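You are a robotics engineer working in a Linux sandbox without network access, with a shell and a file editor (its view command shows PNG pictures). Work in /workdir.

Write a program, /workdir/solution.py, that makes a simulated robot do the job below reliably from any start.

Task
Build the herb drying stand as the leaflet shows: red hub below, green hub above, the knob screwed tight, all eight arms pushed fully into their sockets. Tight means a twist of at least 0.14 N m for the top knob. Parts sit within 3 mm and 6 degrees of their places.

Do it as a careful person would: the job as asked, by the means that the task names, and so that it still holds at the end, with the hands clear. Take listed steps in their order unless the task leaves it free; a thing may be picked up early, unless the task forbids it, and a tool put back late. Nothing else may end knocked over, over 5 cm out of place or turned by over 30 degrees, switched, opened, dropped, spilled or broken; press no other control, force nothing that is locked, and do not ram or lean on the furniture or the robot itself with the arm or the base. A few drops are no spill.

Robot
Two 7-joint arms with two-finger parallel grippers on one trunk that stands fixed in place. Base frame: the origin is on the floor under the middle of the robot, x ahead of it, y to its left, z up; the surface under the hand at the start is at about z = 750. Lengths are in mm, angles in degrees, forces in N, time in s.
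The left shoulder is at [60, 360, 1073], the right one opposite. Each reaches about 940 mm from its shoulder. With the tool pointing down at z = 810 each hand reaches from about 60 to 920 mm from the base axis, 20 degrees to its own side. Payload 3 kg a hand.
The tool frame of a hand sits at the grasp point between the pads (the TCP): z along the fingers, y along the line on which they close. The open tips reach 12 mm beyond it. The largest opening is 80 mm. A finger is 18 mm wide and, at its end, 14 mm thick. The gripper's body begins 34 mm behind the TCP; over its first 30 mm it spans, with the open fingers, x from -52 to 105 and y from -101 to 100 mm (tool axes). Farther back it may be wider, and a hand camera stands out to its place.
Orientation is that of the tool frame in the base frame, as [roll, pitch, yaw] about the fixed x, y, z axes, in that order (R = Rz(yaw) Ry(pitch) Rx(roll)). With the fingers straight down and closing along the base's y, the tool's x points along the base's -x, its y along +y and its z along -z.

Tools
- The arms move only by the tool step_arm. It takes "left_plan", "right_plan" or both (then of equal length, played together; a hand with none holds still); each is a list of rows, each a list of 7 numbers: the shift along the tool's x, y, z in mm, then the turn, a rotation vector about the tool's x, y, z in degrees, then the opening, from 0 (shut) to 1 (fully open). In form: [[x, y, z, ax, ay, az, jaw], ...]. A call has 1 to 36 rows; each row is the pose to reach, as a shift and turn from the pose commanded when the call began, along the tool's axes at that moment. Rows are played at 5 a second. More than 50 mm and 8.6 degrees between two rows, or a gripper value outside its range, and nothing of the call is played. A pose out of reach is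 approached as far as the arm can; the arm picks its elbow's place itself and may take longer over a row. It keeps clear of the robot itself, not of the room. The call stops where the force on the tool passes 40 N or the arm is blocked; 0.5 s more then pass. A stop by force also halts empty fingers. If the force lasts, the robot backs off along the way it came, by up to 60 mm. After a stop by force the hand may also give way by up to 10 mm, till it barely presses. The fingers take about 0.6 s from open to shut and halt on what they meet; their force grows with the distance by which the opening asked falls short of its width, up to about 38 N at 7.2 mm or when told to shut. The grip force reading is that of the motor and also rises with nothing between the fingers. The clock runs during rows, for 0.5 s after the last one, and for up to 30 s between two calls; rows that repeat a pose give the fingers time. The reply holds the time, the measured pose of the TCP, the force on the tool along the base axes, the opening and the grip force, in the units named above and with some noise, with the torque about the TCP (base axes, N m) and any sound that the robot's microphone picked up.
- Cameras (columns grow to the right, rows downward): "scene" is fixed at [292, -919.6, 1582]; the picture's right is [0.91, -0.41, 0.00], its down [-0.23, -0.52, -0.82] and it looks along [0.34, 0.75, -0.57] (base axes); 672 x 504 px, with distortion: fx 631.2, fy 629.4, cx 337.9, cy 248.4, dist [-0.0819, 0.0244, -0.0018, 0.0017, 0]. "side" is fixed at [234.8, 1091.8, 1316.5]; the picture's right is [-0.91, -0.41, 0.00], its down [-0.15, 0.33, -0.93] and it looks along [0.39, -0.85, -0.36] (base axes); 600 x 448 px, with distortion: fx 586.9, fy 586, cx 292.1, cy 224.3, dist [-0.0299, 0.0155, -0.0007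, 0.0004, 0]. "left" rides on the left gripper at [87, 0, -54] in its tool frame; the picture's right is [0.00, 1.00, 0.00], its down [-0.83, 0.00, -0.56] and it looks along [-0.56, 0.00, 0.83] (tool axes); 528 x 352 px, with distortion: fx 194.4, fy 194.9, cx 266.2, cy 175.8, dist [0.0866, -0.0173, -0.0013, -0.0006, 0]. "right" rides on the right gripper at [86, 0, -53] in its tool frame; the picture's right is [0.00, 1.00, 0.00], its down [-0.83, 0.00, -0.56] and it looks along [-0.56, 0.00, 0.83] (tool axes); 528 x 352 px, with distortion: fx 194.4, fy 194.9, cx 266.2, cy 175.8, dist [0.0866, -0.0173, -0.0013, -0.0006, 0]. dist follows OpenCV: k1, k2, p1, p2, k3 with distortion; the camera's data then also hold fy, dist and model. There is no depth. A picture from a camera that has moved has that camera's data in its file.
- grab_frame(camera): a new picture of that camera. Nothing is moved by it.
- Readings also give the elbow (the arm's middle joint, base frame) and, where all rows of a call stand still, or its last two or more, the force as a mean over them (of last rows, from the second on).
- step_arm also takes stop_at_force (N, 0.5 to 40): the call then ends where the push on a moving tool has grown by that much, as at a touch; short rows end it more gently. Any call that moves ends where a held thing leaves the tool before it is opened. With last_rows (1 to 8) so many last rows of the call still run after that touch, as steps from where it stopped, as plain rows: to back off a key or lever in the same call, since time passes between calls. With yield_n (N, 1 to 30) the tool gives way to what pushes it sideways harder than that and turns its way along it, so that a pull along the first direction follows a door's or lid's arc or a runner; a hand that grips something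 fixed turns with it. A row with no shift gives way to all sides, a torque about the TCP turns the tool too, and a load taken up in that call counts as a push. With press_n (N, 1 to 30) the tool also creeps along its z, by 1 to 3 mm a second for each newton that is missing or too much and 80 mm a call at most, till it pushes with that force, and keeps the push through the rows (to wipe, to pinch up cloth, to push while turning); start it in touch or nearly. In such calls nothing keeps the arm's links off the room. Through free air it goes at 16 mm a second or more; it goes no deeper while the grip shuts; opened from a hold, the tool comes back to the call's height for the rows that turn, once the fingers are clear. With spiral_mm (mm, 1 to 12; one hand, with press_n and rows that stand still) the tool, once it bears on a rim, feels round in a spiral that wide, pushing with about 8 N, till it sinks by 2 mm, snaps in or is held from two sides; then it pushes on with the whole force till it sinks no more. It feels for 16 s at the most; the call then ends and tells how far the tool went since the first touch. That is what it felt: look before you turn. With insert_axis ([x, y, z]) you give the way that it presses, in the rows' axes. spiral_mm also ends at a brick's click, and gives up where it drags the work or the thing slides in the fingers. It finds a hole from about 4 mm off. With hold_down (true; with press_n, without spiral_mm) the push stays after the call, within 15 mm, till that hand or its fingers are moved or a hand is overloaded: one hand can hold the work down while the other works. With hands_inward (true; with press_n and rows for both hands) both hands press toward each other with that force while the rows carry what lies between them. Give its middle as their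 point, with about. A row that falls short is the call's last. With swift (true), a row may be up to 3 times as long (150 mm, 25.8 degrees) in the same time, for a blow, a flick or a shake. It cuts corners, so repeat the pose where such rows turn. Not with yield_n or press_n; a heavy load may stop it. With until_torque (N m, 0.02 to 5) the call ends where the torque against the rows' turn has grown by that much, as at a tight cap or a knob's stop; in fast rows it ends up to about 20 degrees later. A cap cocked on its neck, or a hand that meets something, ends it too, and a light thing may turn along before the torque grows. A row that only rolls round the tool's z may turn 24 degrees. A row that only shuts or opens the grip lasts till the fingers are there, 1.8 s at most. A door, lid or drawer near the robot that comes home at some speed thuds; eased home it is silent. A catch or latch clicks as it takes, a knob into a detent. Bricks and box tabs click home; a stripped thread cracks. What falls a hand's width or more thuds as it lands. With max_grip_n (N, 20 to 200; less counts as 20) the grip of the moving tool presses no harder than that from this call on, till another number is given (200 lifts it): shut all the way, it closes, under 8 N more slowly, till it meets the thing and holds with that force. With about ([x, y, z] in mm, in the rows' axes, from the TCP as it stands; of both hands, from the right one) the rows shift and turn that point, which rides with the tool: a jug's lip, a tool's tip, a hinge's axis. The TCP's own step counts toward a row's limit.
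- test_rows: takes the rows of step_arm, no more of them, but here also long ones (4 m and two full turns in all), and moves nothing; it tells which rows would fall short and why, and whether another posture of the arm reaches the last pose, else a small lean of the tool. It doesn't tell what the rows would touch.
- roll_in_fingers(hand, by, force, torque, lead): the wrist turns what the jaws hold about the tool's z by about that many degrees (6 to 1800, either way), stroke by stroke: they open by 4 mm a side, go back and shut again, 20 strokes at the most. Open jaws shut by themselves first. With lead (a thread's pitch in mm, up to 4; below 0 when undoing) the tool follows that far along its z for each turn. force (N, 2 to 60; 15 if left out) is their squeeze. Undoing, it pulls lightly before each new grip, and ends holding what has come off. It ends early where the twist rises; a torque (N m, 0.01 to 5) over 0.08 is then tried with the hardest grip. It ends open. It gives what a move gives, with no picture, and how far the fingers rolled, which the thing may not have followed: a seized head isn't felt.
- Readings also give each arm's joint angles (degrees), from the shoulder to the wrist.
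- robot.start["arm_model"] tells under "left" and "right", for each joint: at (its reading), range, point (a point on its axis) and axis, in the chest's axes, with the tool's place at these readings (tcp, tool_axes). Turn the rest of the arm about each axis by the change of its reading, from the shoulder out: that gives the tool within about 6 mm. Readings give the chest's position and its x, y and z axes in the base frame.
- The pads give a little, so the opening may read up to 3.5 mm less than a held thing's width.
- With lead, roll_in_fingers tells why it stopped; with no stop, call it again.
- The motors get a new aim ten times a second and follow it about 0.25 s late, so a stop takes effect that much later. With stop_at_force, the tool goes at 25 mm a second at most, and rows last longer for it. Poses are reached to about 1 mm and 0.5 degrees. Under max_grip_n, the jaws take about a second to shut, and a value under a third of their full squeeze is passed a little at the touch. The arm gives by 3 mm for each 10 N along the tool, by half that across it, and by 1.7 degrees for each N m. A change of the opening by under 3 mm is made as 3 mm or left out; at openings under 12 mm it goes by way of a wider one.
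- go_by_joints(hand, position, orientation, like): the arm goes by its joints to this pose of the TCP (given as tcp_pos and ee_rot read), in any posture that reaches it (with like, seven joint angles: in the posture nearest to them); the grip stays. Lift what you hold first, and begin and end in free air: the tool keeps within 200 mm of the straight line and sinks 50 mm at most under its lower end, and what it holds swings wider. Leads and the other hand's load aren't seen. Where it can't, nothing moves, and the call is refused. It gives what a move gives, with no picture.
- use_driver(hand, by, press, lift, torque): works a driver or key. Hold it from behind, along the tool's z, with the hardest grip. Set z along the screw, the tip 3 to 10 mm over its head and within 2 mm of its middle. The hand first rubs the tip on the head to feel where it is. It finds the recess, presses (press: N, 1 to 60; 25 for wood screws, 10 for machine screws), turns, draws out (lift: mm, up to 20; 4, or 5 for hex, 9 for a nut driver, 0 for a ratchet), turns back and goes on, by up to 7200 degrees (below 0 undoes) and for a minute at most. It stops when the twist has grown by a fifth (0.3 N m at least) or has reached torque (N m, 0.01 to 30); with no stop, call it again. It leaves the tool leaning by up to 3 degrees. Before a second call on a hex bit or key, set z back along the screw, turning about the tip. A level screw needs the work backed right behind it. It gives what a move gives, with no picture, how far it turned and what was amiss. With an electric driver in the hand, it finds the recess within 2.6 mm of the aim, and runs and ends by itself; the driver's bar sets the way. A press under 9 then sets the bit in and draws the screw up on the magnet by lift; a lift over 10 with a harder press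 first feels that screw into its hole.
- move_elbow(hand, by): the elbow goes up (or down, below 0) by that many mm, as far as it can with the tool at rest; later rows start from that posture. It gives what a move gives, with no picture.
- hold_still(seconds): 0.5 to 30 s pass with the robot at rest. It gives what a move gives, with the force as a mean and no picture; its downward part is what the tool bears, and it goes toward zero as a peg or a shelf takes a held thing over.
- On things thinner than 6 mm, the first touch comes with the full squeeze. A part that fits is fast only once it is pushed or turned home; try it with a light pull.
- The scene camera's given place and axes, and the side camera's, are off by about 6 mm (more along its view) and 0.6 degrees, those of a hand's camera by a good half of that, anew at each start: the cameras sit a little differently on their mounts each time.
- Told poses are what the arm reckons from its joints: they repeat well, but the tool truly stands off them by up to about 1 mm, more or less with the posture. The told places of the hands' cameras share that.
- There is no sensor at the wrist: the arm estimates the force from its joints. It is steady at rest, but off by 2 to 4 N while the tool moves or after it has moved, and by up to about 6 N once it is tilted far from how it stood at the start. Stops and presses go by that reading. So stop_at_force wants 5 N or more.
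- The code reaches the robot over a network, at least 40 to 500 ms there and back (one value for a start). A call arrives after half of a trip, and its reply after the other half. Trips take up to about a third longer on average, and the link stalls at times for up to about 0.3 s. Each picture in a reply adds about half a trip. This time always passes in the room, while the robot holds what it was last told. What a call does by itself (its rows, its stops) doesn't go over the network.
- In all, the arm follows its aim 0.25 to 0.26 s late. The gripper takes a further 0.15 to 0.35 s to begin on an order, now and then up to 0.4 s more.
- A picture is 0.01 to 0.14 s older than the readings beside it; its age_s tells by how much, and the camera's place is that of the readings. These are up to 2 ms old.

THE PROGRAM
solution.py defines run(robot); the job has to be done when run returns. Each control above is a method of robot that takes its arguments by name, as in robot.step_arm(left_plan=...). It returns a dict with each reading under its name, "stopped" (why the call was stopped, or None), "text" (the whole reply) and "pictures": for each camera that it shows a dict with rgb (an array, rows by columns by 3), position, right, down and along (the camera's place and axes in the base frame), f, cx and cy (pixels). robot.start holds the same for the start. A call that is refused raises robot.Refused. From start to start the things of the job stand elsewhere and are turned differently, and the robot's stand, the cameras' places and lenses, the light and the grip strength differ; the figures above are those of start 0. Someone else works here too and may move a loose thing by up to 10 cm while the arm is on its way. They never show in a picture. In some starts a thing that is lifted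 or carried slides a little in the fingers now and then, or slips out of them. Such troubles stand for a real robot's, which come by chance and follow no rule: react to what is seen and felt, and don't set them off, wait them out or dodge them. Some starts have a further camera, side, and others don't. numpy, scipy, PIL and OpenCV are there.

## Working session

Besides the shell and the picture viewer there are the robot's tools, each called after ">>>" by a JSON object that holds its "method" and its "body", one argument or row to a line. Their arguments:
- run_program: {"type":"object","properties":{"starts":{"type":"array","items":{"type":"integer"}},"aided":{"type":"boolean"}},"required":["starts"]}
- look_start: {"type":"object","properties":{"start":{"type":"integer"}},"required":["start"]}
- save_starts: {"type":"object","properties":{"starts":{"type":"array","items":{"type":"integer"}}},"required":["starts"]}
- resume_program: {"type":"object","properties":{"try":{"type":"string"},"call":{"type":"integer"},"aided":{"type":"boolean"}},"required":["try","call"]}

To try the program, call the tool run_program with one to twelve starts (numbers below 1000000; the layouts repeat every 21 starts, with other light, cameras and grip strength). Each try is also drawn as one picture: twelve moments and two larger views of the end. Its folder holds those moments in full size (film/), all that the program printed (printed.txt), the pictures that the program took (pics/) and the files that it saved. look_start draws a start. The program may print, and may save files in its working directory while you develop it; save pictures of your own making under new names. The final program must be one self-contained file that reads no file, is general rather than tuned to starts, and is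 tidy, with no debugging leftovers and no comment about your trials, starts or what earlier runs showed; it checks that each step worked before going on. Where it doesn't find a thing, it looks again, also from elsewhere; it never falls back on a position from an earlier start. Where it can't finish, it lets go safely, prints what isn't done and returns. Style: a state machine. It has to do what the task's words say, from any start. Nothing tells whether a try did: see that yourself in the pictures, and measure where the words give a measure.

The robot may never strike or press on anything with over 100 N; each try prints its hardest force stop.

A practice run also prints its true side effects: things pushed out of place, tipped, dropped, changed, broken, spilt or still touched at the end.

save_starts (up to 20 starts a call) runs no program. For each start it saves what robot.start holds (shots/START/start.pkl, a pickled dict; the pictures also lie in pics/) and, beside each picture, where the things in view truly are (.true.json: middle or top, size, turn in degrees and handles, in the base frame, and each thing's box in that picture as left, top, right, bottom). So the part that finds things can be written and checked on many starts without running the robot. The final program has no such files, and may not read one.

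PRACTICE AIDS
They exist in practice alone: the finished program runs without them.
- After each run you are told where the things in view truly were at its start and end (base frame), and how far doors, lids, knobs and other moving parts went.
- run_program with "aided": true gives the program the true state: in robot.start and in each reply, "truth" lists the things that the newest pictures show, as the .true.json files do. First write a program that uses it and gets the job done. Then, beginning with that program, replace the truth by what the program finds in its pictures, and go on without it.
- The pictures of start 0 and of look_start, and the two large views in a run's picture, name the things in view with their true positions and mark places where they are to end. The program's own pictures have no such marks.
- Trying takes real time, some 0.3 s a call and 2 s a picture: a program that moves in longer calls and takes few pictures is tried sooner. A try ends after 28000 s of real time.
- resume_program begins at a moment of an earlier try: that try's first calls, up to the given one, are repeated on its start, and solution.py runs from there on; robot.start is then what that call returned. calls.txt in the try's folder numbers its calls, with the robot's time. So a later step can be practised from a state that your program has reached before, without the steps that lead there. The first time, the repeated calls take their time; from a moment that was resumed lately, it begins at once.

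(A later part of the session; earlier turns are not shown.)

View /tmp/a.png

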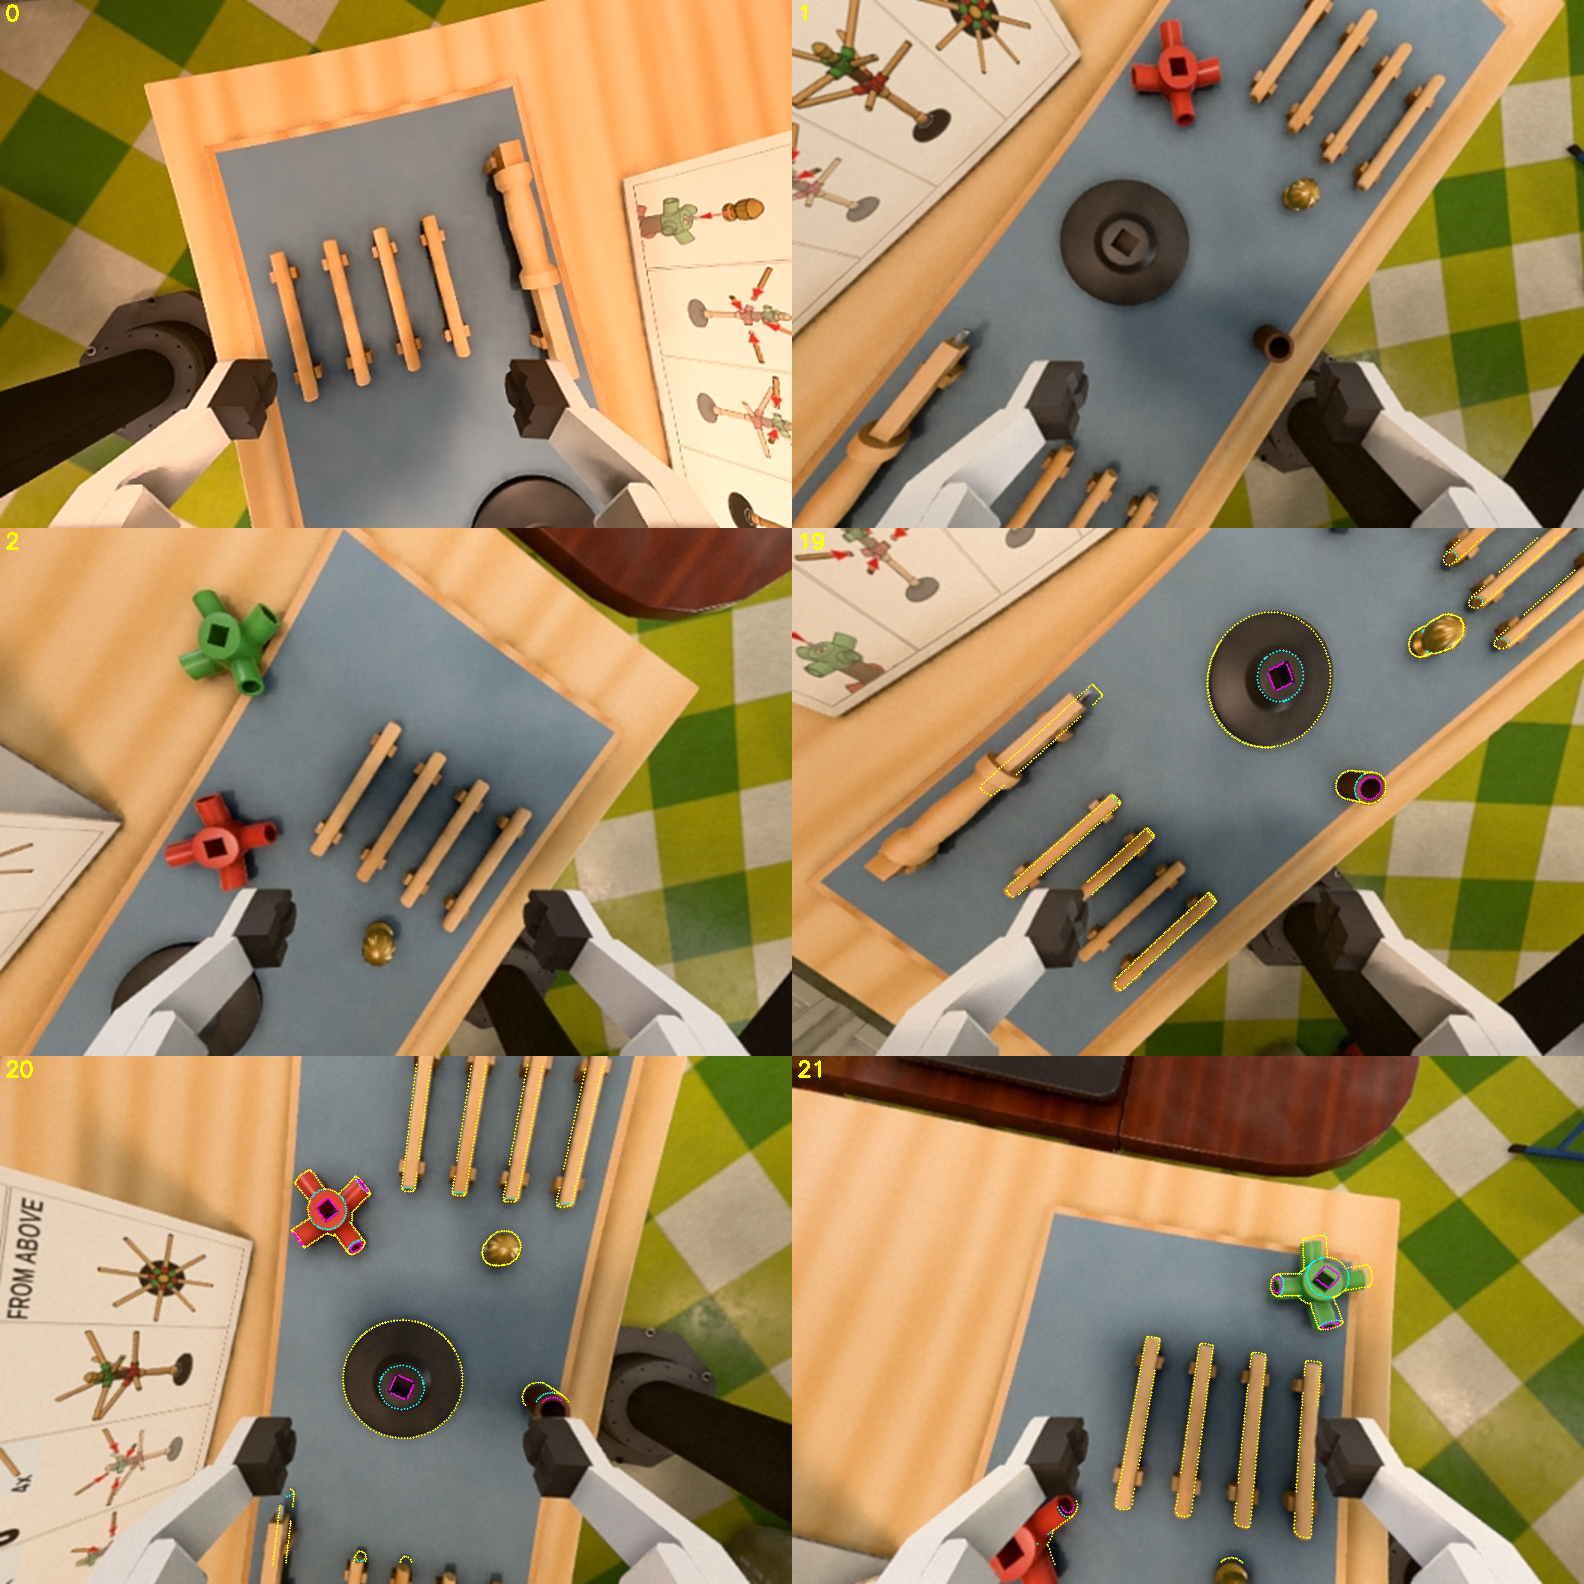

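```bash
cd /workdir && wc -l src/*.py && cat src/a_geometry.py src/b_shape.py src/c_parts.py
```

```text
    76 src/a_geometry.py
   129 src/b_shape.py
   112 src/c_parts.py
   248 src/d_vision.py
    90 src/e_arm.py
    72 src/f_rig.py
   187 src/g_room.py
   176 src/h_find.py
   197 src/i_plan.py
   227 src/j_bench.py
   440 src/k_skills.py
   190 src/l_job.py
  2144 total
from collections import Counter
from contextlib import suppress
from functools import lru_cache
from itertools import product
from operator import itemgetter
from typing import NamedTuple

import cv2
import numpy as np
from scipy.sparse.csgraph import dijkstra
from scipy.spatial import cKDTree
from scipy.spatial.distance import cdist
from scipy.spatial.transform import Rotation

X, Y, Z = np.eye(3)
first = itemgetter(0)
inverse = np.linalg.inv


# ----------------------------------------------------------------------------
# Poses: 4 x 4 matrices, lengths in mm, angles in degrees
# ----------------------------------------------------------------------------

def unit(v):
    v = np.asarray(v, float)
    return v / np.maximum(np.linalg.norm(v, axis=-1, keepdims=True), 1e-12)


def pose(place=(0, 0, 0), axes=None):
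    T = np.eye(4)
    T[:3, 3] = place
    if axes is not None:
        T[:3, :3] = axes
    return T


def shift(x=0.0, y=0.0, z=0.0):
    return pose((x, y, z))


def turn(axis, degrees=1.0):
    return pose(axes=Rotation.from_rotvec(np.asarray(axis, float) * degrees, degrees=True).as_matrix())


def nudge(step):
    """The pose of a shift and a rotation vector."""
    return pose(step[:3]) @ turn(step[3:])


def between(A, B):
    """Shift and rotation vector that lead from pose A to pose B, in A's axes."""
    T = inverse(A) @ B
    return np.r_[T[:3, 3], Rotation.from_matrix(T[:3, :3]).as_rotvec(degrees=True)]


def apply(T, points):
    return np.asarray(points, float) @ T[:3, :3].T + T[:3, 3]


def angle(a, b):
    return np.degrees(np.arccos(np.clip(unit(a) @ unit(b), -1, 1)))


def heading(v):
    return np.degrees(np.arctan2(v[1], v[0]))


def wrap(degrees, period=360.0):
    return (degrees + period / 2) % period - period / 2


def frame(place, z, x):
    """The pose whose z axis is z and whose x axis is as near to x as can be."""
    z = unit(z)
    y = unit(np.cross(z, x))
    return pose(place, np.column_stack([np.cross(y, z), y, z]))


# ----------------------------------------------------------------------------
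# Shapes: solids that hide things, and the edges that they show in a picture
# ----------------------------------------------------------------------------

CREASE, HOLE, SMOOTH = 0, 1, 2   # a smooth edge shows only as part of the outline


class Shape:
    def __init__(self, colour, spacing=2.0, roughness=0.0):
        self.colour = colour
        self.spacing = spacing           # of the edge points
        self.roughness = roughness       # how far the real outline strays from this one
        self.marks = np.zeros((0, 10))   # point, tangent, way into the hole, kind
        self.rings = np.zeros((0, 8))    # centre, axis, radius, slope
        self.cones = np.zeros((0, 9))    # base, axis, length, radius, slope
        self.boxes = np.zeros((0, 15))   # centre, three axes, half sizes

    def _steps(self, length, least=1):
        n = max(least, int(round(length / self.spacing)))
        return (np.arange(n) + 0.5) / n

    def _mark(self, T, points, tangents, inward, kind):
        R = T[:3, :3].T
        rows = np.column_stack([apply(T, points), tangents @ R, inward @ R, np.full(len(points), kind)])
        self.marks = np.vstack([self.marks, rows])

    def line(self, T, a, b, kind=CREASE, inward=Z):
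        a, b = np.asarray(a, float), np.asarray(b, float)
        spacing = 0.5 if kind == HOLE else 1.0
        s = 0.08 + 0.84 * self._steps(np.linalg.norm(b - a) / spacing, 2)[:, None]
        self._mark(T, a + s * (b - a), np.tile(unit(b - a), (len(s), 1)), np.tile(inward, (len(s), 1)), kind)

    def circle(self, T, z, r, kind=CREASE):
        a = 2 * np.pi * self._steps(2 * np.pi * r, 12)
        out = np.column_stack([np.cos(a), np.sin(a), 0 * a])
        self._mark(T, r * out + z * Z, np.cross(Z, out), -out, kind)

    def square_hole(self, T, z, half):
        for k in range(4):
            self.line(T @ turn(Z, 90 * k), (half, -half, z), (half, half, z), HOLE, -X)

    def turned(self, T, profile, sharp=(), smooth=(), outline=True):
        """A solid of revolution about T's z from (z, radius) pairs; sharp and smooth list those that show as rims."""
        for (z0, r0), (z1, r1) in zip(profile, profile[1:]):
            if z1 - z0 < 1e-6:
                continue
            slope = (r1 - r0) / (z1 - z0)
            self.cones = np.vstack([self.cones, np.r_[apply(T, z0 * Z), T[:3, 2], z1 - z0, r0, slope]])
            for s in self._steps(z1 - z0) if outline else ():
                ring = np.r_[apply(T, (z0 + s * (z1 - z0)) * Z), T[:3, 2], r0 + s * (r1 - r0), slope]
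                self.rings = np.vstack([self.rings, ring])
        for k in sharp:
            self.circle(T, *profile[k])
        for k in smooth:
            self.circle(T, *profile[k], SMOOTH)

    def block(self, T, low, high, edges=True):
        low, high = np.asarray(low, float), np.asarray(high, float)
        self.boxes = np.vstack([self.boxes, np.r_[apply(T, (low + high) / 2), T[:3, :3].T.ravel(), (high - low) / 2]])
        for k in range(3) if edges else ():
            for u in (low, high):
                for v in (low, high):
                    a = low.copy()
                    a[(k + 1) % 3], a[(k + 2) % 3] = u[(k + 1) % 3], v[(k + 2) % 3]
                    b = a.copy()
                    b[k] = high[k]
                    self.line(T, a, b)

    def edges(self, eye):
        """Edge points as seen from eye (own frame): rows like marks, and which of them exist."""
        centre, axis, r, slope = self.rings[:, :3], self.rings[:, 3:6], self.rings[:, 6:7], self.rings[:, 7:]
        d = centre - eye
        along = np.sum(d * axis, 1, keepdims=True)
        across = d - along * axis
        cos = (slope * along - r) / np.maximum(np.linalg.norm(across, axis=1, keepdims=True), 1e-6)
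        real = np.abs(cos[:, 0]) < 0.98
        cos = np.clip(cos, -1, 1)
        rows = [self.marks]
        for sign in (1, -1):
            out = cos * unit(across) + sign * np.sqrt(1 - cos ** 2) * np.cross(axis, unit(across))
            rows.append(np.column_stack([centre + r * out, unit(axis + slope * out), -out, 0 * r]))
        return np.vstack(rows), np.r_[np.ones(len(self.marks), bool), real, real]

    def hit(self, eye, rays, reach, grow=0.0):
        """Which of the unit rays from eye meet the shape within reach, the shape grown by some mm."""
        found = np.zeros(len(rays), bool)
        reach = np.broadcast_to(reach, len(rays))[:, None]
        if len(self.cones):
            axis, length, radius, slope = self.cones[:, 3:6], *self.cones[:, 6:].T
            e = eye - self.cones[:, :3]
            z0 = np.sum(e * axis, 1)
            dz = rays @ axis.T
            dz = np.where(np.abs(dz) < 1e-9, 1e-9, dz)
            ta, tb = (-grow - z0) / dz, (length + grow - z0) / dz
            t0, t1 = np.maximum(np.minimum(ta, tb), 0), np.minimum(np.maximum(ta, tb), reach)
            r0 = radius + grow * np.hypot(1, slope) + slope * z0
            a = 1 - dz ** 2 * (1 + slope ** 2)
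            b = rays @ e.T - z0 * dz - r0 * slope * dz
            c = np.sum(e * e, 1) - z0 ** 2 - r0 ** 2
            mid = np.minimum(np.maximum(-b / np.where(np.abs(a) < 1e-9, 1e-9, a), t0), t1)
            inside = np.min([(a * t + 2 * b) * t + c for t in (t0, t1, mid)], axis=0) < 0
            found |= np.any(inside & (t0 < t1) & (length + 2 * grow > 0), 1)
        for box in self.boxes:
            axes, half = box[3:12].reshape(3, 3), box[12:] + grow
            e, d = axes @ (eye - box[:3]), rays @ axes.T
            d = np.where(np.abs(d) < 1e-9, 1e-9, d)
            ta, tb = (-half - e) / d, (half - e) / d
            found |= np.maximum(np.minimum(ta, tb).max(1), 0) < np.minimum(np.maximum(ta, tb).min(1), reach[:, 0])
        return found

    def cloud(self, spacing=6.0):
        """Points all over the surface."""
        def spread(low, high):
            return np.linspace(low, high, int(np.ceil((high - low) / spacing)) + 1)
        points = []
        for cone in self.cones:
            length, radius, slope = cone[6:]
            T = frame(cone[:3], cone[3:6], X + 0.37 * Y + 0.11 * Z)
            for z in spread(0, length * np.hypot(1, slope)) / np.hypot(1, slope):
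                r = radius + slope * z
                a = spread(0, 2 * np.pi * r)[1:] / r
                points.append(apply(T, np.column_stack([r * np.cos(a), r * np.sin(a), z + 0 * a])))
        for box in self.boxes:
            grid = np.stack(np.meshgrid(*[spread(-h, h) for h in box[12:]]), -1).reshape(-1, 3)
            skin = grid[np.any(np.abs(grid) > box[12:] - 1e-6, 1)]
            points.append(box[:3] + skin @ box[3:12].reshape(3, 3))
        return np.vstack(points)


# ----------------------------------------------------------------------------
# The kit and the gripper. Each part's z is its axis, its origin at its lower end.
# ----------------------------------------------------------------------------

HERE = np.eye(4)
HUBS = ("red", "green")
ARM_LENGTH = 130.0
SOCKET_RISE = 15.0
SOCKET_DEPTH = 18.3
POST_SQUARE_TOP, POST_TOP = 209.0, 221.0
SEAT = {"post": 6.0, "red": 133.0, "spacer": 159.0, "green": 189.0, "knob": 215.0}   # heights over the foot's sole


def socket(hub, k):
    """The mouth of a hub's socket in the hub's frame: z points out of it, x upward."""
    bearing = 90 * k + (45 if hub == "green" else 0)
    return turn(Z, bearing) @ shift(z=6.0) @ turn(Y, 90 - SOCKET_RISE) @ turn(Z, 180) @ shift(z=40.0)


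def foot_shape():
    s = Shape("iron", 3.0)
    s.turned(HERE, [(0, 60.3), (3.5, 60.3), (14, 28), (20, 20.7), (28, 20.7)], sharp=(0, 1, 4))
    s.square_hole(HERE, 28, 9.1)
    return s


def post_shape():
    s = Shape("wood")
    s.block(HERE, (-8.9, -8.9, 0), (8.9, 8.9, 22))
    s.turned(HERE, [(22, 15), (34, 15), (40, 11.2), (68, 12.6), (109.5, 10.6), (115.3, 15), (127, 15)], sharp=(0, 6))
    s.block(HERE, (-7, -7, 127), (7, 7, POST_SQUARE_TOP))
    s.turned(HERE, [(POST_SQUARE_TOP, 2.7), (POST_TOP, 2.7)], outline=False)
    return s


def hub_shape(colour):
    s = Shape(colour, 2.0, 0.2)
    s.turned(HERE, [(0, 16.9), (26, 16.9)], sharp=(0, 1))
    for z in (0, 26):
        s.square_hole(HERE, z, 7.25)
    for k in range(4):
        s.turned(socket(colour, k), [(-25, 9.25), (0, 9.25)], sharp=(1,))
        s.circle(socket(colour, k), 0, 6.25, HOLE)
    return s


def spacer_shape():
    s = Shape("brown")
    s.turned(HERE, [(0, 14.9), (30, 14.9)], sharp=(0, 1))
    for z in (0, 30):
        s.circle(HERE, z, 10.45, HOLE)
    return s


def knob_shape():
    s = Shape("brass", 1.5, 0.45)
    collar = [(0, 13), (3.6, 13), (3.6, 9), (10.2, 9)]
    head = [(10.2, 11.8), (14.5, 14.4), (23, 14.7), (27, 12.2), (30.5, 8.2), (34.2, 0.5)]
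    s.turned(HERE, collar + head, sharp=(0,), smooth=(1, 4, 5, 6, 7, 8))
    return s


def arm_shape():
    s = Shape("wood", 2.5)
    s.turned(HERE, [(0, 5.2), (0.8, 6), (ARM_LENGTH - 0.8, 6), (ARM_LENGTH, 5.2)], sharp=(0, 3))
    return s


def rest_shape():
    s = Shape("wood")
    s.block(HERE, (-14, -14, -5), (1, 14, 5), edges=False)
    return s


def gripper_shape(width, camera=True):
    """The hand in its tool frame; the first two boxes are the finger tips."""
    s = Shape("rubber", 1.0)
    for low, high in (((-9.5, 0, -7), (9.5, 14, 12)), ((-10, 7, -22), (10, 22, -7)), ((-11, 3, -34), (11, 27, -22))):
        for T in (HERE, turn(Z, 180)):
            s.block(T @ shift(y=width / 2), low, high, edges=False)
    s.block(HERE, (-22, -96, -45), (22, 96, -34), edges=False)
    s.block(HERE, (-31, -102, -100), (31, 102, -45), edges=False)
    s.block(HERE, (-53, -20, -82), (-31, 20, -38), edges=False)
    s.block(HERE, (-55, -55, -160), (55, 55, -100), edges=False)
    if camera:
        s.block(HERE, (68, -15, -78), (108, 15, -38), edges=False)
        s.block(HERE, (31, -6, -92), (70, 6, -58), edges=False)
    return s


SHAPES = {"foot": foot_shape(), "post": post_shape(), "red": hub_shape("red"), "green": hub_shape("green"),
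          "spacer": spacer_shape(), "knob": knob_shape(), "arm": arm_shape(), "rest": rest_shape()}
CLOUDS = {kind: shape.cloud() for kind, shape in SHAPES.items()}
MIDDLE = {"foot": 10.0, "post": 100.0, "red": 13.0, "green": 13.0, "spacer": 15.0, "knob": 17.0,
          "arm": ARM_LENGTH / 2, "rest": 0.0}


class Body:
    """A thing and its pose: in the base frame, or in the tool frame of the hand that holds it."""

    def __init__(self, kind, T, hand=None, shape=None):
        self.kind, self.T, self.hand = kind, T, hand
        self.shape = shape or SHAPES[kind]

    def placed(self, tools):
        return self.T if self.hand is None else tools[self.hand] @ self.T

    @property
    def middle(self):
        return apply(self.T, MIDDLE[self.kind] * Z)
```

```bash
cd /workdir && cat src/d_vision.py src/e_arm.py
```

```text
# ----------------------------------------------------------------------------
# Vision: colours, and poses from edges
# ----------------------------------------------------------------------------

def ramp(value, none, full):
    return np.clip((value - none) / (full - none), 0, 1)


def likeness(rgb, colour):
    """How much each pixel looks like a material, from 0 to 1."""
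    r, g, b = np.moveaxis(np.maximum(rgb, 0) + 6.0, -1, 0)
    warm, cool, top = np.log(r / g), np.log(b / g), np.maximum(np.maximum(r, g), b)
    if colour == "red":
        return ramp(warm, 0.42, 0.7) * ramp(warm + cool, -0.15, 0.15)
    if colour == "green":
        return ramp(warm, -0.1, -0.25) * ramp(cool, -0.12, -0.3)
    if colour == "wood":
        return ramp(warm - cool, 0.15, 0.4) * ramp(warm, 0.0, 0.1) * ramp(warm, 0.8, 0.6) * ramp(top, 45, 80)
    if colour == "brass":
        return ramp(cool, -0.35, -0.7) * ramp(warm, -0.05, 0.08) * ramp(warm, 0.7, 0.5)
    if colour == "brown":
        matt = ramp(warm, 0.18, 0.35) * ramp(cool, -0.15, -0.35) * ramp(top, 190, 140)
        return np.maximum(matt, 0.4 * ramp(warm, -0.02, 0.1) * ramp(top, 240, 205)) * ramp(warm, 1.0, 0.8)
    if colour == "iron":
        return ramp(warm - cool, -0.12, 0.08) * ramp(warm - cool, 0.75, 0.5) * ramp(top, 210, 160)
    if colour == "rubber":
        return ramp(top, 140, 90)
    return ramp(warm - cool, 0.16, 0.02) * ramp(cool, -0.2, -0.1) * ramp(top, 35, 60)   # the blue mat


def camera_pose(picture):
    return frame(picture["position"], picture["along"], picture["right"])


def behind(eye, points, bodies, tools, grow):
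    """Which points (base frame) one of the bodies, grown by some mm, hides from eye."""
    rays, reach = unit(points - eye), np.linalg.norm(points - eye, axis=1)
    found = np.zeros(len(points), bool)
    for body in bodies:
        back = inverse(body.placed(tools))
        found |= body.shape.hit(apply(back, eye), rays @ back[:3, :3].T, reach - 2.5 * grow, grow)
    return found


class View:
    """One picture of a hand's camera, with where both hands stood."""

    def __init__(self, picture, side, tools, widths, mounts):
        self.side, self.tools, self.mounts = side, tools, mounts
        self.width = widths[side]
        self.rgb = np.asarray(picture["rgb"], np.float32)
        self.lens = np.array([[picture["f"], 0, picture["cx"]],
                              [0, picture.get("fy", picture["f"]), picture["cy"]], [0, 0, 1.0]])
        self.dist = np.asarray(picture.get("dist", np.zeros(5)), float)
        self.hands = [Body("hand", HERE, s, gripper_shape(widths[s], s != side)) for s in tools]

    @property
    def eye(self):
        return self.tools[self.side] @ self.mounts[self.side]

    def project(self, points):
        """Pixels of points that are given in the camera's frame."""
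        x, y = np.clip(points[:, :2] / np.maximum(points[:, 2:], 1.0), -1.9, 1.9).T
        k1, k2, p1, p2, k3 = self.dist
        r2 = np.minimum(x * x + y * y, 3.6)
        gain = 1 + r2 * (k1 + r2 * (k2 + r2 * k3))
        bent = np.column_stack([x * gain + 2 * p1 * x * y + p2 * (r2 + 2 * x * x),
                                y * gain + 2 * p2 * x * y + p1 * (r2 + 2 * y * y)])
        return bent * np.diag(self.lens)[:2] + self.lens[:2, 2]

    def within(self, pixels, margin=5):
        return np.all((pixels > margin) & (pixels < np.array(self.rgb.shape[1::-1]) - 1 - margin), axis=-1)

    def sample(self, pixels):
        pixels = pixels.astype(np.float32)
        return cv2.remap(self.rgb, pixels[..., 0], pixels[..., 1], cv2.INTER_CUBIC, borderMode=cv2.BORDER_REPLICATE)

    def hidden(self, points, bodies):
        return behind(self.eye[:3, 3], points, bodies + self.hands, self.tools, 1.0)


class Edges:
    """The edges that a body should show in a view, and what the picture has near them."""

    def __init__(self, view, eye, body, others):
        self.view, self.shape = view, body.shape
        placed = body.placed(view.tools)
        T = inverse(eye) @ placed
        origin = inverse(T)[:3, 3]
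        rows, keep = body.shape.edges(origin)
        seen = apply(T, rows[:, :3])
        keep &= (seen[:, 2] > 15) & view.within(view.project(seen))
        rows = rows[keep]
        reach = np.linalg.norm(rows[:, :3] - origin, axis=1)
        rays = unit(rows[:, :3] - origin)
        keep = ~body.shape.hit(origin, rays, reach - 0.5, -0.15)
        keep[keep] = ~view.hidden(apply(placed, rows[keep, :3]), [b for b in others if b is not body])
        keep &= np.linalg.norm(np.cross(rays, rows[:, 3:6]), axis=1) > 0.15
        rows, rays = rows[keep], rays[keep]

        across = unit(np.cross(rays, rows[:, 3:6]))
        one, two = (body.shape.hit(origin, unit(rays + s * across * 1.5 / view.lens[0, 0]), 1e4) for s in (1, -1))
        across[np.where(rows[:, 9] == HOLE, np.sum(across * rows[:, 6:9], 1) < 0, one & ~two)] *= -1
        keep = rows[:, 9] != SMOOTH
        keep[~keep] = ~body.shape.hit(origin, unit(rays + across * 0.3 / view.lens[0, 0])[~keep], 1e4)
        rows, across = rows[keep], across[keep]
        self.hole = rows[:, 9] == HOLE
        self.outline = (one != two)[keep] & ~self.hole

        self.points = apply(T, rows[:, :3])
        self.pixels = view.project(self.points)
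        along = view.project(apply(T, rows[:, :3] + 0.1 * rows[:, 3:6])) - self.pixels
        self.normals = unit(along[:, ::-1] * (1, -1))
        outward = view.project(apply(T, rows[:, :3] + 0.1 * across)) - self.pixels
        self.normals *= np.where(np.sum(outward * self.normals, 1) < 0, -1, 1)[:, None]

    def search(self, span):
        """For each point the offset (px) of the best edge within span along its normal, and its weight."""
        steps = np.arange(-span - 3, span + 3.01, 0.5)
        line = self.pixels[:, None] + steps[:, None] * self.normals[:, None]
        along = (self.normals[:, ::-1] * (1, -1))[:, None]
        profile = sum(self.view.sample(line + k * along) for k in (-1, 0, 1)) / 3
        n = len(steps) - 10

        def at(values, k):
            return values[:, 5 + k:5 + k + n]

        change = (at(profile, 2) - at(profile, -2)) / 2 + at(profile, 1) - at(profile, -1)
        strength = np.linalg.norm(change, axis=2)
        like = likeness(profile, self.shape.colour)
        inner, outer = (at(like, -3) + at(like, -5)) / 2, (at(like, 3) + at(like, 5)) / 2
        fits = np.where(self.outline[:, None], (0.05 + inner) * (1 - 0.75 * outer), 0.1 + 0.4 * np.maximum(inner, outer))
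        fits = np.where(self.hole[:, None], (change.sum(2) < 0) * (0.3 + 0.7 * inner), fits)
        worth = fits * ramp(strength, 6, 40)
        peak = np.zeros_like(strength, bool)
        peak[:, 1:-1] = (strength[:, 1:-1] >= strength[:, :-2]) & (strength[:, 1:-1] > strength[:, 2:])
        offsets = steps[5:-5]
        best = np.argmax(peak * worth * strength ** 0.3 * np.exp(-(offsets / span) ** 2), 1).clip(1, n - 2)
        row = np.arange(len(best))
        a, b, c = (strength[row, best + k] for k in (-1, 0, 1))
        fine = 0.25 * np.clip((a - c) / np.minimum(a - 2 * b + c, -1e-6), -1, 1)
        return offsets[best] + fine, (peak * worth)[row, best]

    def slopes(self, T):
        """How the points move along their normals (px) as a frame at T (camera's frame) shifts and turns."""
        gradient = np.column_stack([np.sum((self.view.project(self.points + 0.05 * d) - self.pixels) * self.normals, 1)
                                    for d in (X, Y, Z)]) / 0.05 @ T[:3, :3]
        return np.hstack([gradient, np.radians(np.cross(apply(inverse(T), self.points), gradient))])


class Free:
    """Bodies whose common pose is to be measured, and how far it may be off along and about the axes of pivot.

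    Riders move with them, but their edges are not looked at."""

    def __init__(self, bodies, spread, pivot=None, riders=()):
        self.bodies, self.riders, self.spread = bodies, list(riders), np.asarray(spread, float)
        self.pivot = bodies[0].T @ shift(z=MIDDLE[bodies[0].kind]) if pivot is None else pivot
        self.rests = [inverse(self.pivot) @ body.T for body in bodies + self.riders]
        self.step = np.zeros(6)
        self.tally = np.zeros((1, 2))   # for each view, how many edge points were expected and how many found

    def place(self, step):
        self.step = step
        for body, rest in zip(self.bodies + self.riders, self.rests):
            body.T = self.pivot @ nudge(step) @ rest

    @property
    def in_view(self):
        return self.tally[:, 0].sum() >= 30

    def match(self, views=slice(None)):
        """The share of the expected edges that were found."""
        expected, found = self.tally[views].sum(0)
        return found / max(expected, 20)

    def lever(self, point, tools):
        """How a point (base frame) that rides with the bodies moves with their step."""
        T = self.bodies[0].placed(tools) @ inverse(self.rests[0])
        return T[:3, :3] @ np.hstack([np.eye(3), np.radians(np.cross(np.eye(3), apply(inverse(T), point))).T])


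VIEW_SPREAD = np.array([0.35, 0.35, 0.35, 0.08, 0.08, 0.08, 0.15])   # camera's pose and the outlines' bias (px)
MOUNT_SPREAD = np.array([4.0, 4.0, 5.0, 0.4, 0.4, 0.4])


def fit(views, free, others=(), spans=(6, 4, 3, 2, 2), told_mount=None):
    """Moves the free bodies until their edges lie on those of the views; gives the covariance of their steps.

    With told_mount, the mount of the views' camera is measured too."""
    moving = [body for f in free for body in f.bodies]
    others = moving + [body for body in others if body not in moving]
    lead = 6 * len(free) + 6
    spread = np.concatenate([f.spread for f in free] + [MOUNT_SPREAD] + [VIEW_SPREAD] * len(views))
    drift = np.zeros((len(views), 7))
    mounts, side = views[0].mounts, views[0].side
    for span in spans:
        off = np.zeros(6) if told_mount is None else between(told_mount, mounts[side])
        H = np.diag(spread ** -2.0)
        pull = -np.concatenate([f.step for f in free] + [off, drift.ravel()]) / spread ** 2
        for i, f in enumerate(free):
            f.tally = np.zeros((len(views), 2))
            for (v, view), (body, rest) in product(enumerate(views), zip(f.bodies, f.rests)):
                eye = view.eye @ nudge(drift[v, :6])
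                edges = Edges(view, eye, body, others)
                if len(edges.points) < 4:
                    continue
                offset, weight = edges.search(span + 1.5 * body.shape.roughness)
                miss = offset - drift[v, 6] * edges.outline
                J = np.zeros((len(miss), len(spread)))
                J[:, 6 * i:6 * i + 6] = edges.slopes(inverse(eye) @ body.placed(view.tools) @ inverse(rest))
                camera = -edges.slopes(HERE)
                J[:, lead - 6:lead] = camera * (told_mount is not None)
                J[:, lead + 7 * v:lead + 7 * v + 7] = np.column_stack([camera, edges.outline])
                plain = edges.outline | edges.hole
                slack = 1 + body.shape.roughness * view.lens[0, 0] / edges.points[:, 2]
                f.tally[v] += plain.sum(), np.sum(plain * ramp(weight, 0.02, 0.25) * ramp(np.abs(miss) / slack, 1.6, 0.8))
                weight = weight / (1 + (miss / slack / (0.3 * span)) ** 2) ** 1.5 / (0.7 * slack) ** 2
                H += J.T @ (J * weight[:, None])
                pull += J.T @ (weight * miss)
        variances = np.linalg.inv(H)
        step = variances @ pull
        drift += step[lead:].reshape(-1, 7)
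        if told_mount is not None:
            mounts[side] = mounts[side] @ nudge(step[lead - 6:lead])
        for i, f in enumerate(free):
            f.place(f.step + step[6 * i:6 * i + 6])
    return variances


def measure(views, free, others=(), tries=6, enough=0.85, hints=()):
    """Fits from the believed pose, then from the hinted steps and others near it as long as the match is poor.

    Gives the best match."""
    guesses = np.random.default_rng(tries).normal(size=(tries - 1, 6)) * free.spread * 0.7
    best = None
    for step in (free.step, *hints, *(free.step + guesses)):
        free.place(step)
        fit(views, [free], others)
        if best is None or free.match() > best[0] + 0.01:
            best = free.match(), free.step, free.tally
        if best[0] > enough:
            break
    free.place(best[1])
    free.tally = best[2]
    return best[0]


# ----------------------------------------------------------------------------
# The arms: postures, and how near they come to things
# ----------------------------------------------------------------------------

SIDES = ("left", "right")
SIGN = {"left": 1.0, "right": -1.0}
OTHER = {"left": "right", "right": "left"}
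DOWN = turn(Y, 180)
JOINT_LOW = np.array([-164, -99, -164, 6, -164, -33, -209.0])
JOINT_HIGH = np.array([164, 99, 164, 174, 164, 179, 119.0])
UPPER_ARM, FOREARM, ELBOW_OFFSET, WRIST_OFFSET, HAND_LENGTH = 316.0, 384.0, 82.5, 88.0, 207.0


def spin(axis, radians):
    """Rotation matrices about one of the axes 0, 1, 2."""
    radians = np.asarray(radians, float)
    R = np.zeros(radians.shape + (3, 3))
    i, j = (axis + 1) % 3, (axis + 2) % 3
    R[..., axis, axis] = 1
    R[..., i, i] = R[..., j, j] = np.cos(radians)
    R[..., j, i] = np.sin(radians)
    R[..., i, j] = -R[..., j, i]
    return R


class Linkage:
    """One arm's kinematics; joint angles as the robot reads them."""

    def __init__(self, side, chest):
        self.shoulder = np.asarray(chest, float) + (60.0, 360.0 * SIGN[side], 0.0)
        self.sense = np.array([-SIGN[side], 1, -SIGN[side], -1, -SIGN[side], -1, -SIGN[side]])
        self.zero = np.array([0, 0, 0, 0, 0, 180.0, 0])

    def forward(self, joints):
        """Elbows, wrists and tool poses for rows of joint angles."""
        q = np.radians(np.atleast_2d(joints) * self.sense + self.zero).T
        R = spin(2, q[0]) @ spin(1, q[1]) @ spin(2, q[2])
        elbow = self.shoulder + R @ (ELBOW_OFFSET, 0, UPPER_ARM)
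        R = R @ spin(1, -q[3])
        wrist = elbow + R @ (-ELBOW_OFFSET, 0, FOREARM)
        R = R @ spin(2, q[4]) @ spin(1, -q[5])
        tools = np.tile(HERE, (len(wrist), 1, 1))
        tools[:, :3, 3] = wrist + R @ (WRIST_OFFSET, 0, -HAND_LENGTH)
        tools[:, :3, :3] = R @ DOWN[:3, :3] @ spin(2, q[6])
        return elbow, wrist, tools

    def may_reach(self, places, ways):
        """Whether the arm is long enough for tools at these places that point these ways."""
        back = places - HAND_LENGTH * ways - self.shoulder
        return np.hypot(np.sum(back * ways, -1), np.linalg.norm(np.cross(back, ways), axis=-1) - WRIST_OFFSET) < 718

    def postures(self, T):
        """The postures within the joints' ranges that put the tool at T, as rows of joint angles."""
        last = np.radians(np.arange(JOINT_LOW[6], JOINT_HIGH[6], 1.5) * self.sense[6])
        R6 = T[:3, :3] @ spin(2, -last) @ DOWN[:3, :3]
        back = np.einsum("nji,nj->ni", R6, self.shoulder - T[:3, 3] + R6 @ (WRIST_OFFSET, 0, -HAND_LENGTH))
        a, b = np.hypot(UPPER_ARM, ELBOW_OFFSET), np.hypot(FOREARM, ELBOW_OFFSET)
        cos = (np.sum(back ** 2, 1) - a * a - b * b) / (2 * a * b)
        q4 = -np.arccos(cos.clip(-1, 1)) - np.arctan2(ELBOW_OFFSET, UPPER_ARM) - np.arctan2(ELBOW_OFFSET, FOREARM)
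        sx, _, sz = (spin(1, q4) @ (-ELBOW_OFFSET, 0, -UPPER_ARM) + (ELBOW_OFFSET, 0, -FOREARM)).T
        ok = (np.abs(cos) < 1) & (np.abs(back[:, 1]) < np.abs(sx))
        q5 = np.arcsin(-back[ok, 1] / sx[ok])
        q5 = np.r_[q5, np.pi - q5]
        last, R6, back, q4, sx, sz = (np.concatenate([v[ok], v[ok]]) for v in (last, R6, back, q4, sx, sz))
        q6 = np.arctan2(back[:, 0], back[:, 2]) - np.arctan2(sx * np.cos(q5), sz)
        R = R6 @ spin(1, q6) @ spin(2, -q5) @ spin(1, q4)
        q1, q2, q3 = np.arctan2(R[:, 1, 2], R[:, 0, 2]), np.arccos(R[:, 2, 2].clip(-1, 1)), np.arctan2(R[:, 2, 1], -R[:, 2, 0])
        q = np.vstack([np.column_stack([q1 + k * np.pi, q2 * (1 - 2 * k), q3 + k * np.pi, q4, q5, q6, last]) for k in (0, 1)])
        middle = (JOINT_LOW + JOINT_HIGH) / 2
        joints = middle + wrap((np.degrees(q) - self.zero) * self.sense - middle)
        return joints[np.all((joints > JOINT_LOW + 2) & (joints < JOINT_HIGH - 2), 1) & (joints[:, 3] > 35)]

    @staticmethod
    def strain(joints):
        """How awkward postures are: near a joint's end, stretched out or with the elbow swung far."""
        room = np.minimum(joints - JOINT_LOW, JOINT_HIGH - joints)
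        return (3 * np.sum(ramp(room, 25, 0) ** 2, -1) + 4 * ramp(joints[..., 3], 65, 35) ** 2
                + (joints[..., 2] / 50) ** 2 + (joints[..., 0] / 120) ** 2 + (joints[..., 4] / 160) ** 2)

    def easiest(self, T, near=None, bond=1.0):
        """The strain and joint angles of the best posture for T, kept close to near if given."""
        joints = self.postures(T)
        if not len(joints):
            return np.inf, None
        cost = self.strain(joints)
        if near is not None:
            cost = cost + bond * np.sum(((joints - near) / 60) ** 2, 1)
        return cost.min(), joints[cost.argmin()]
```

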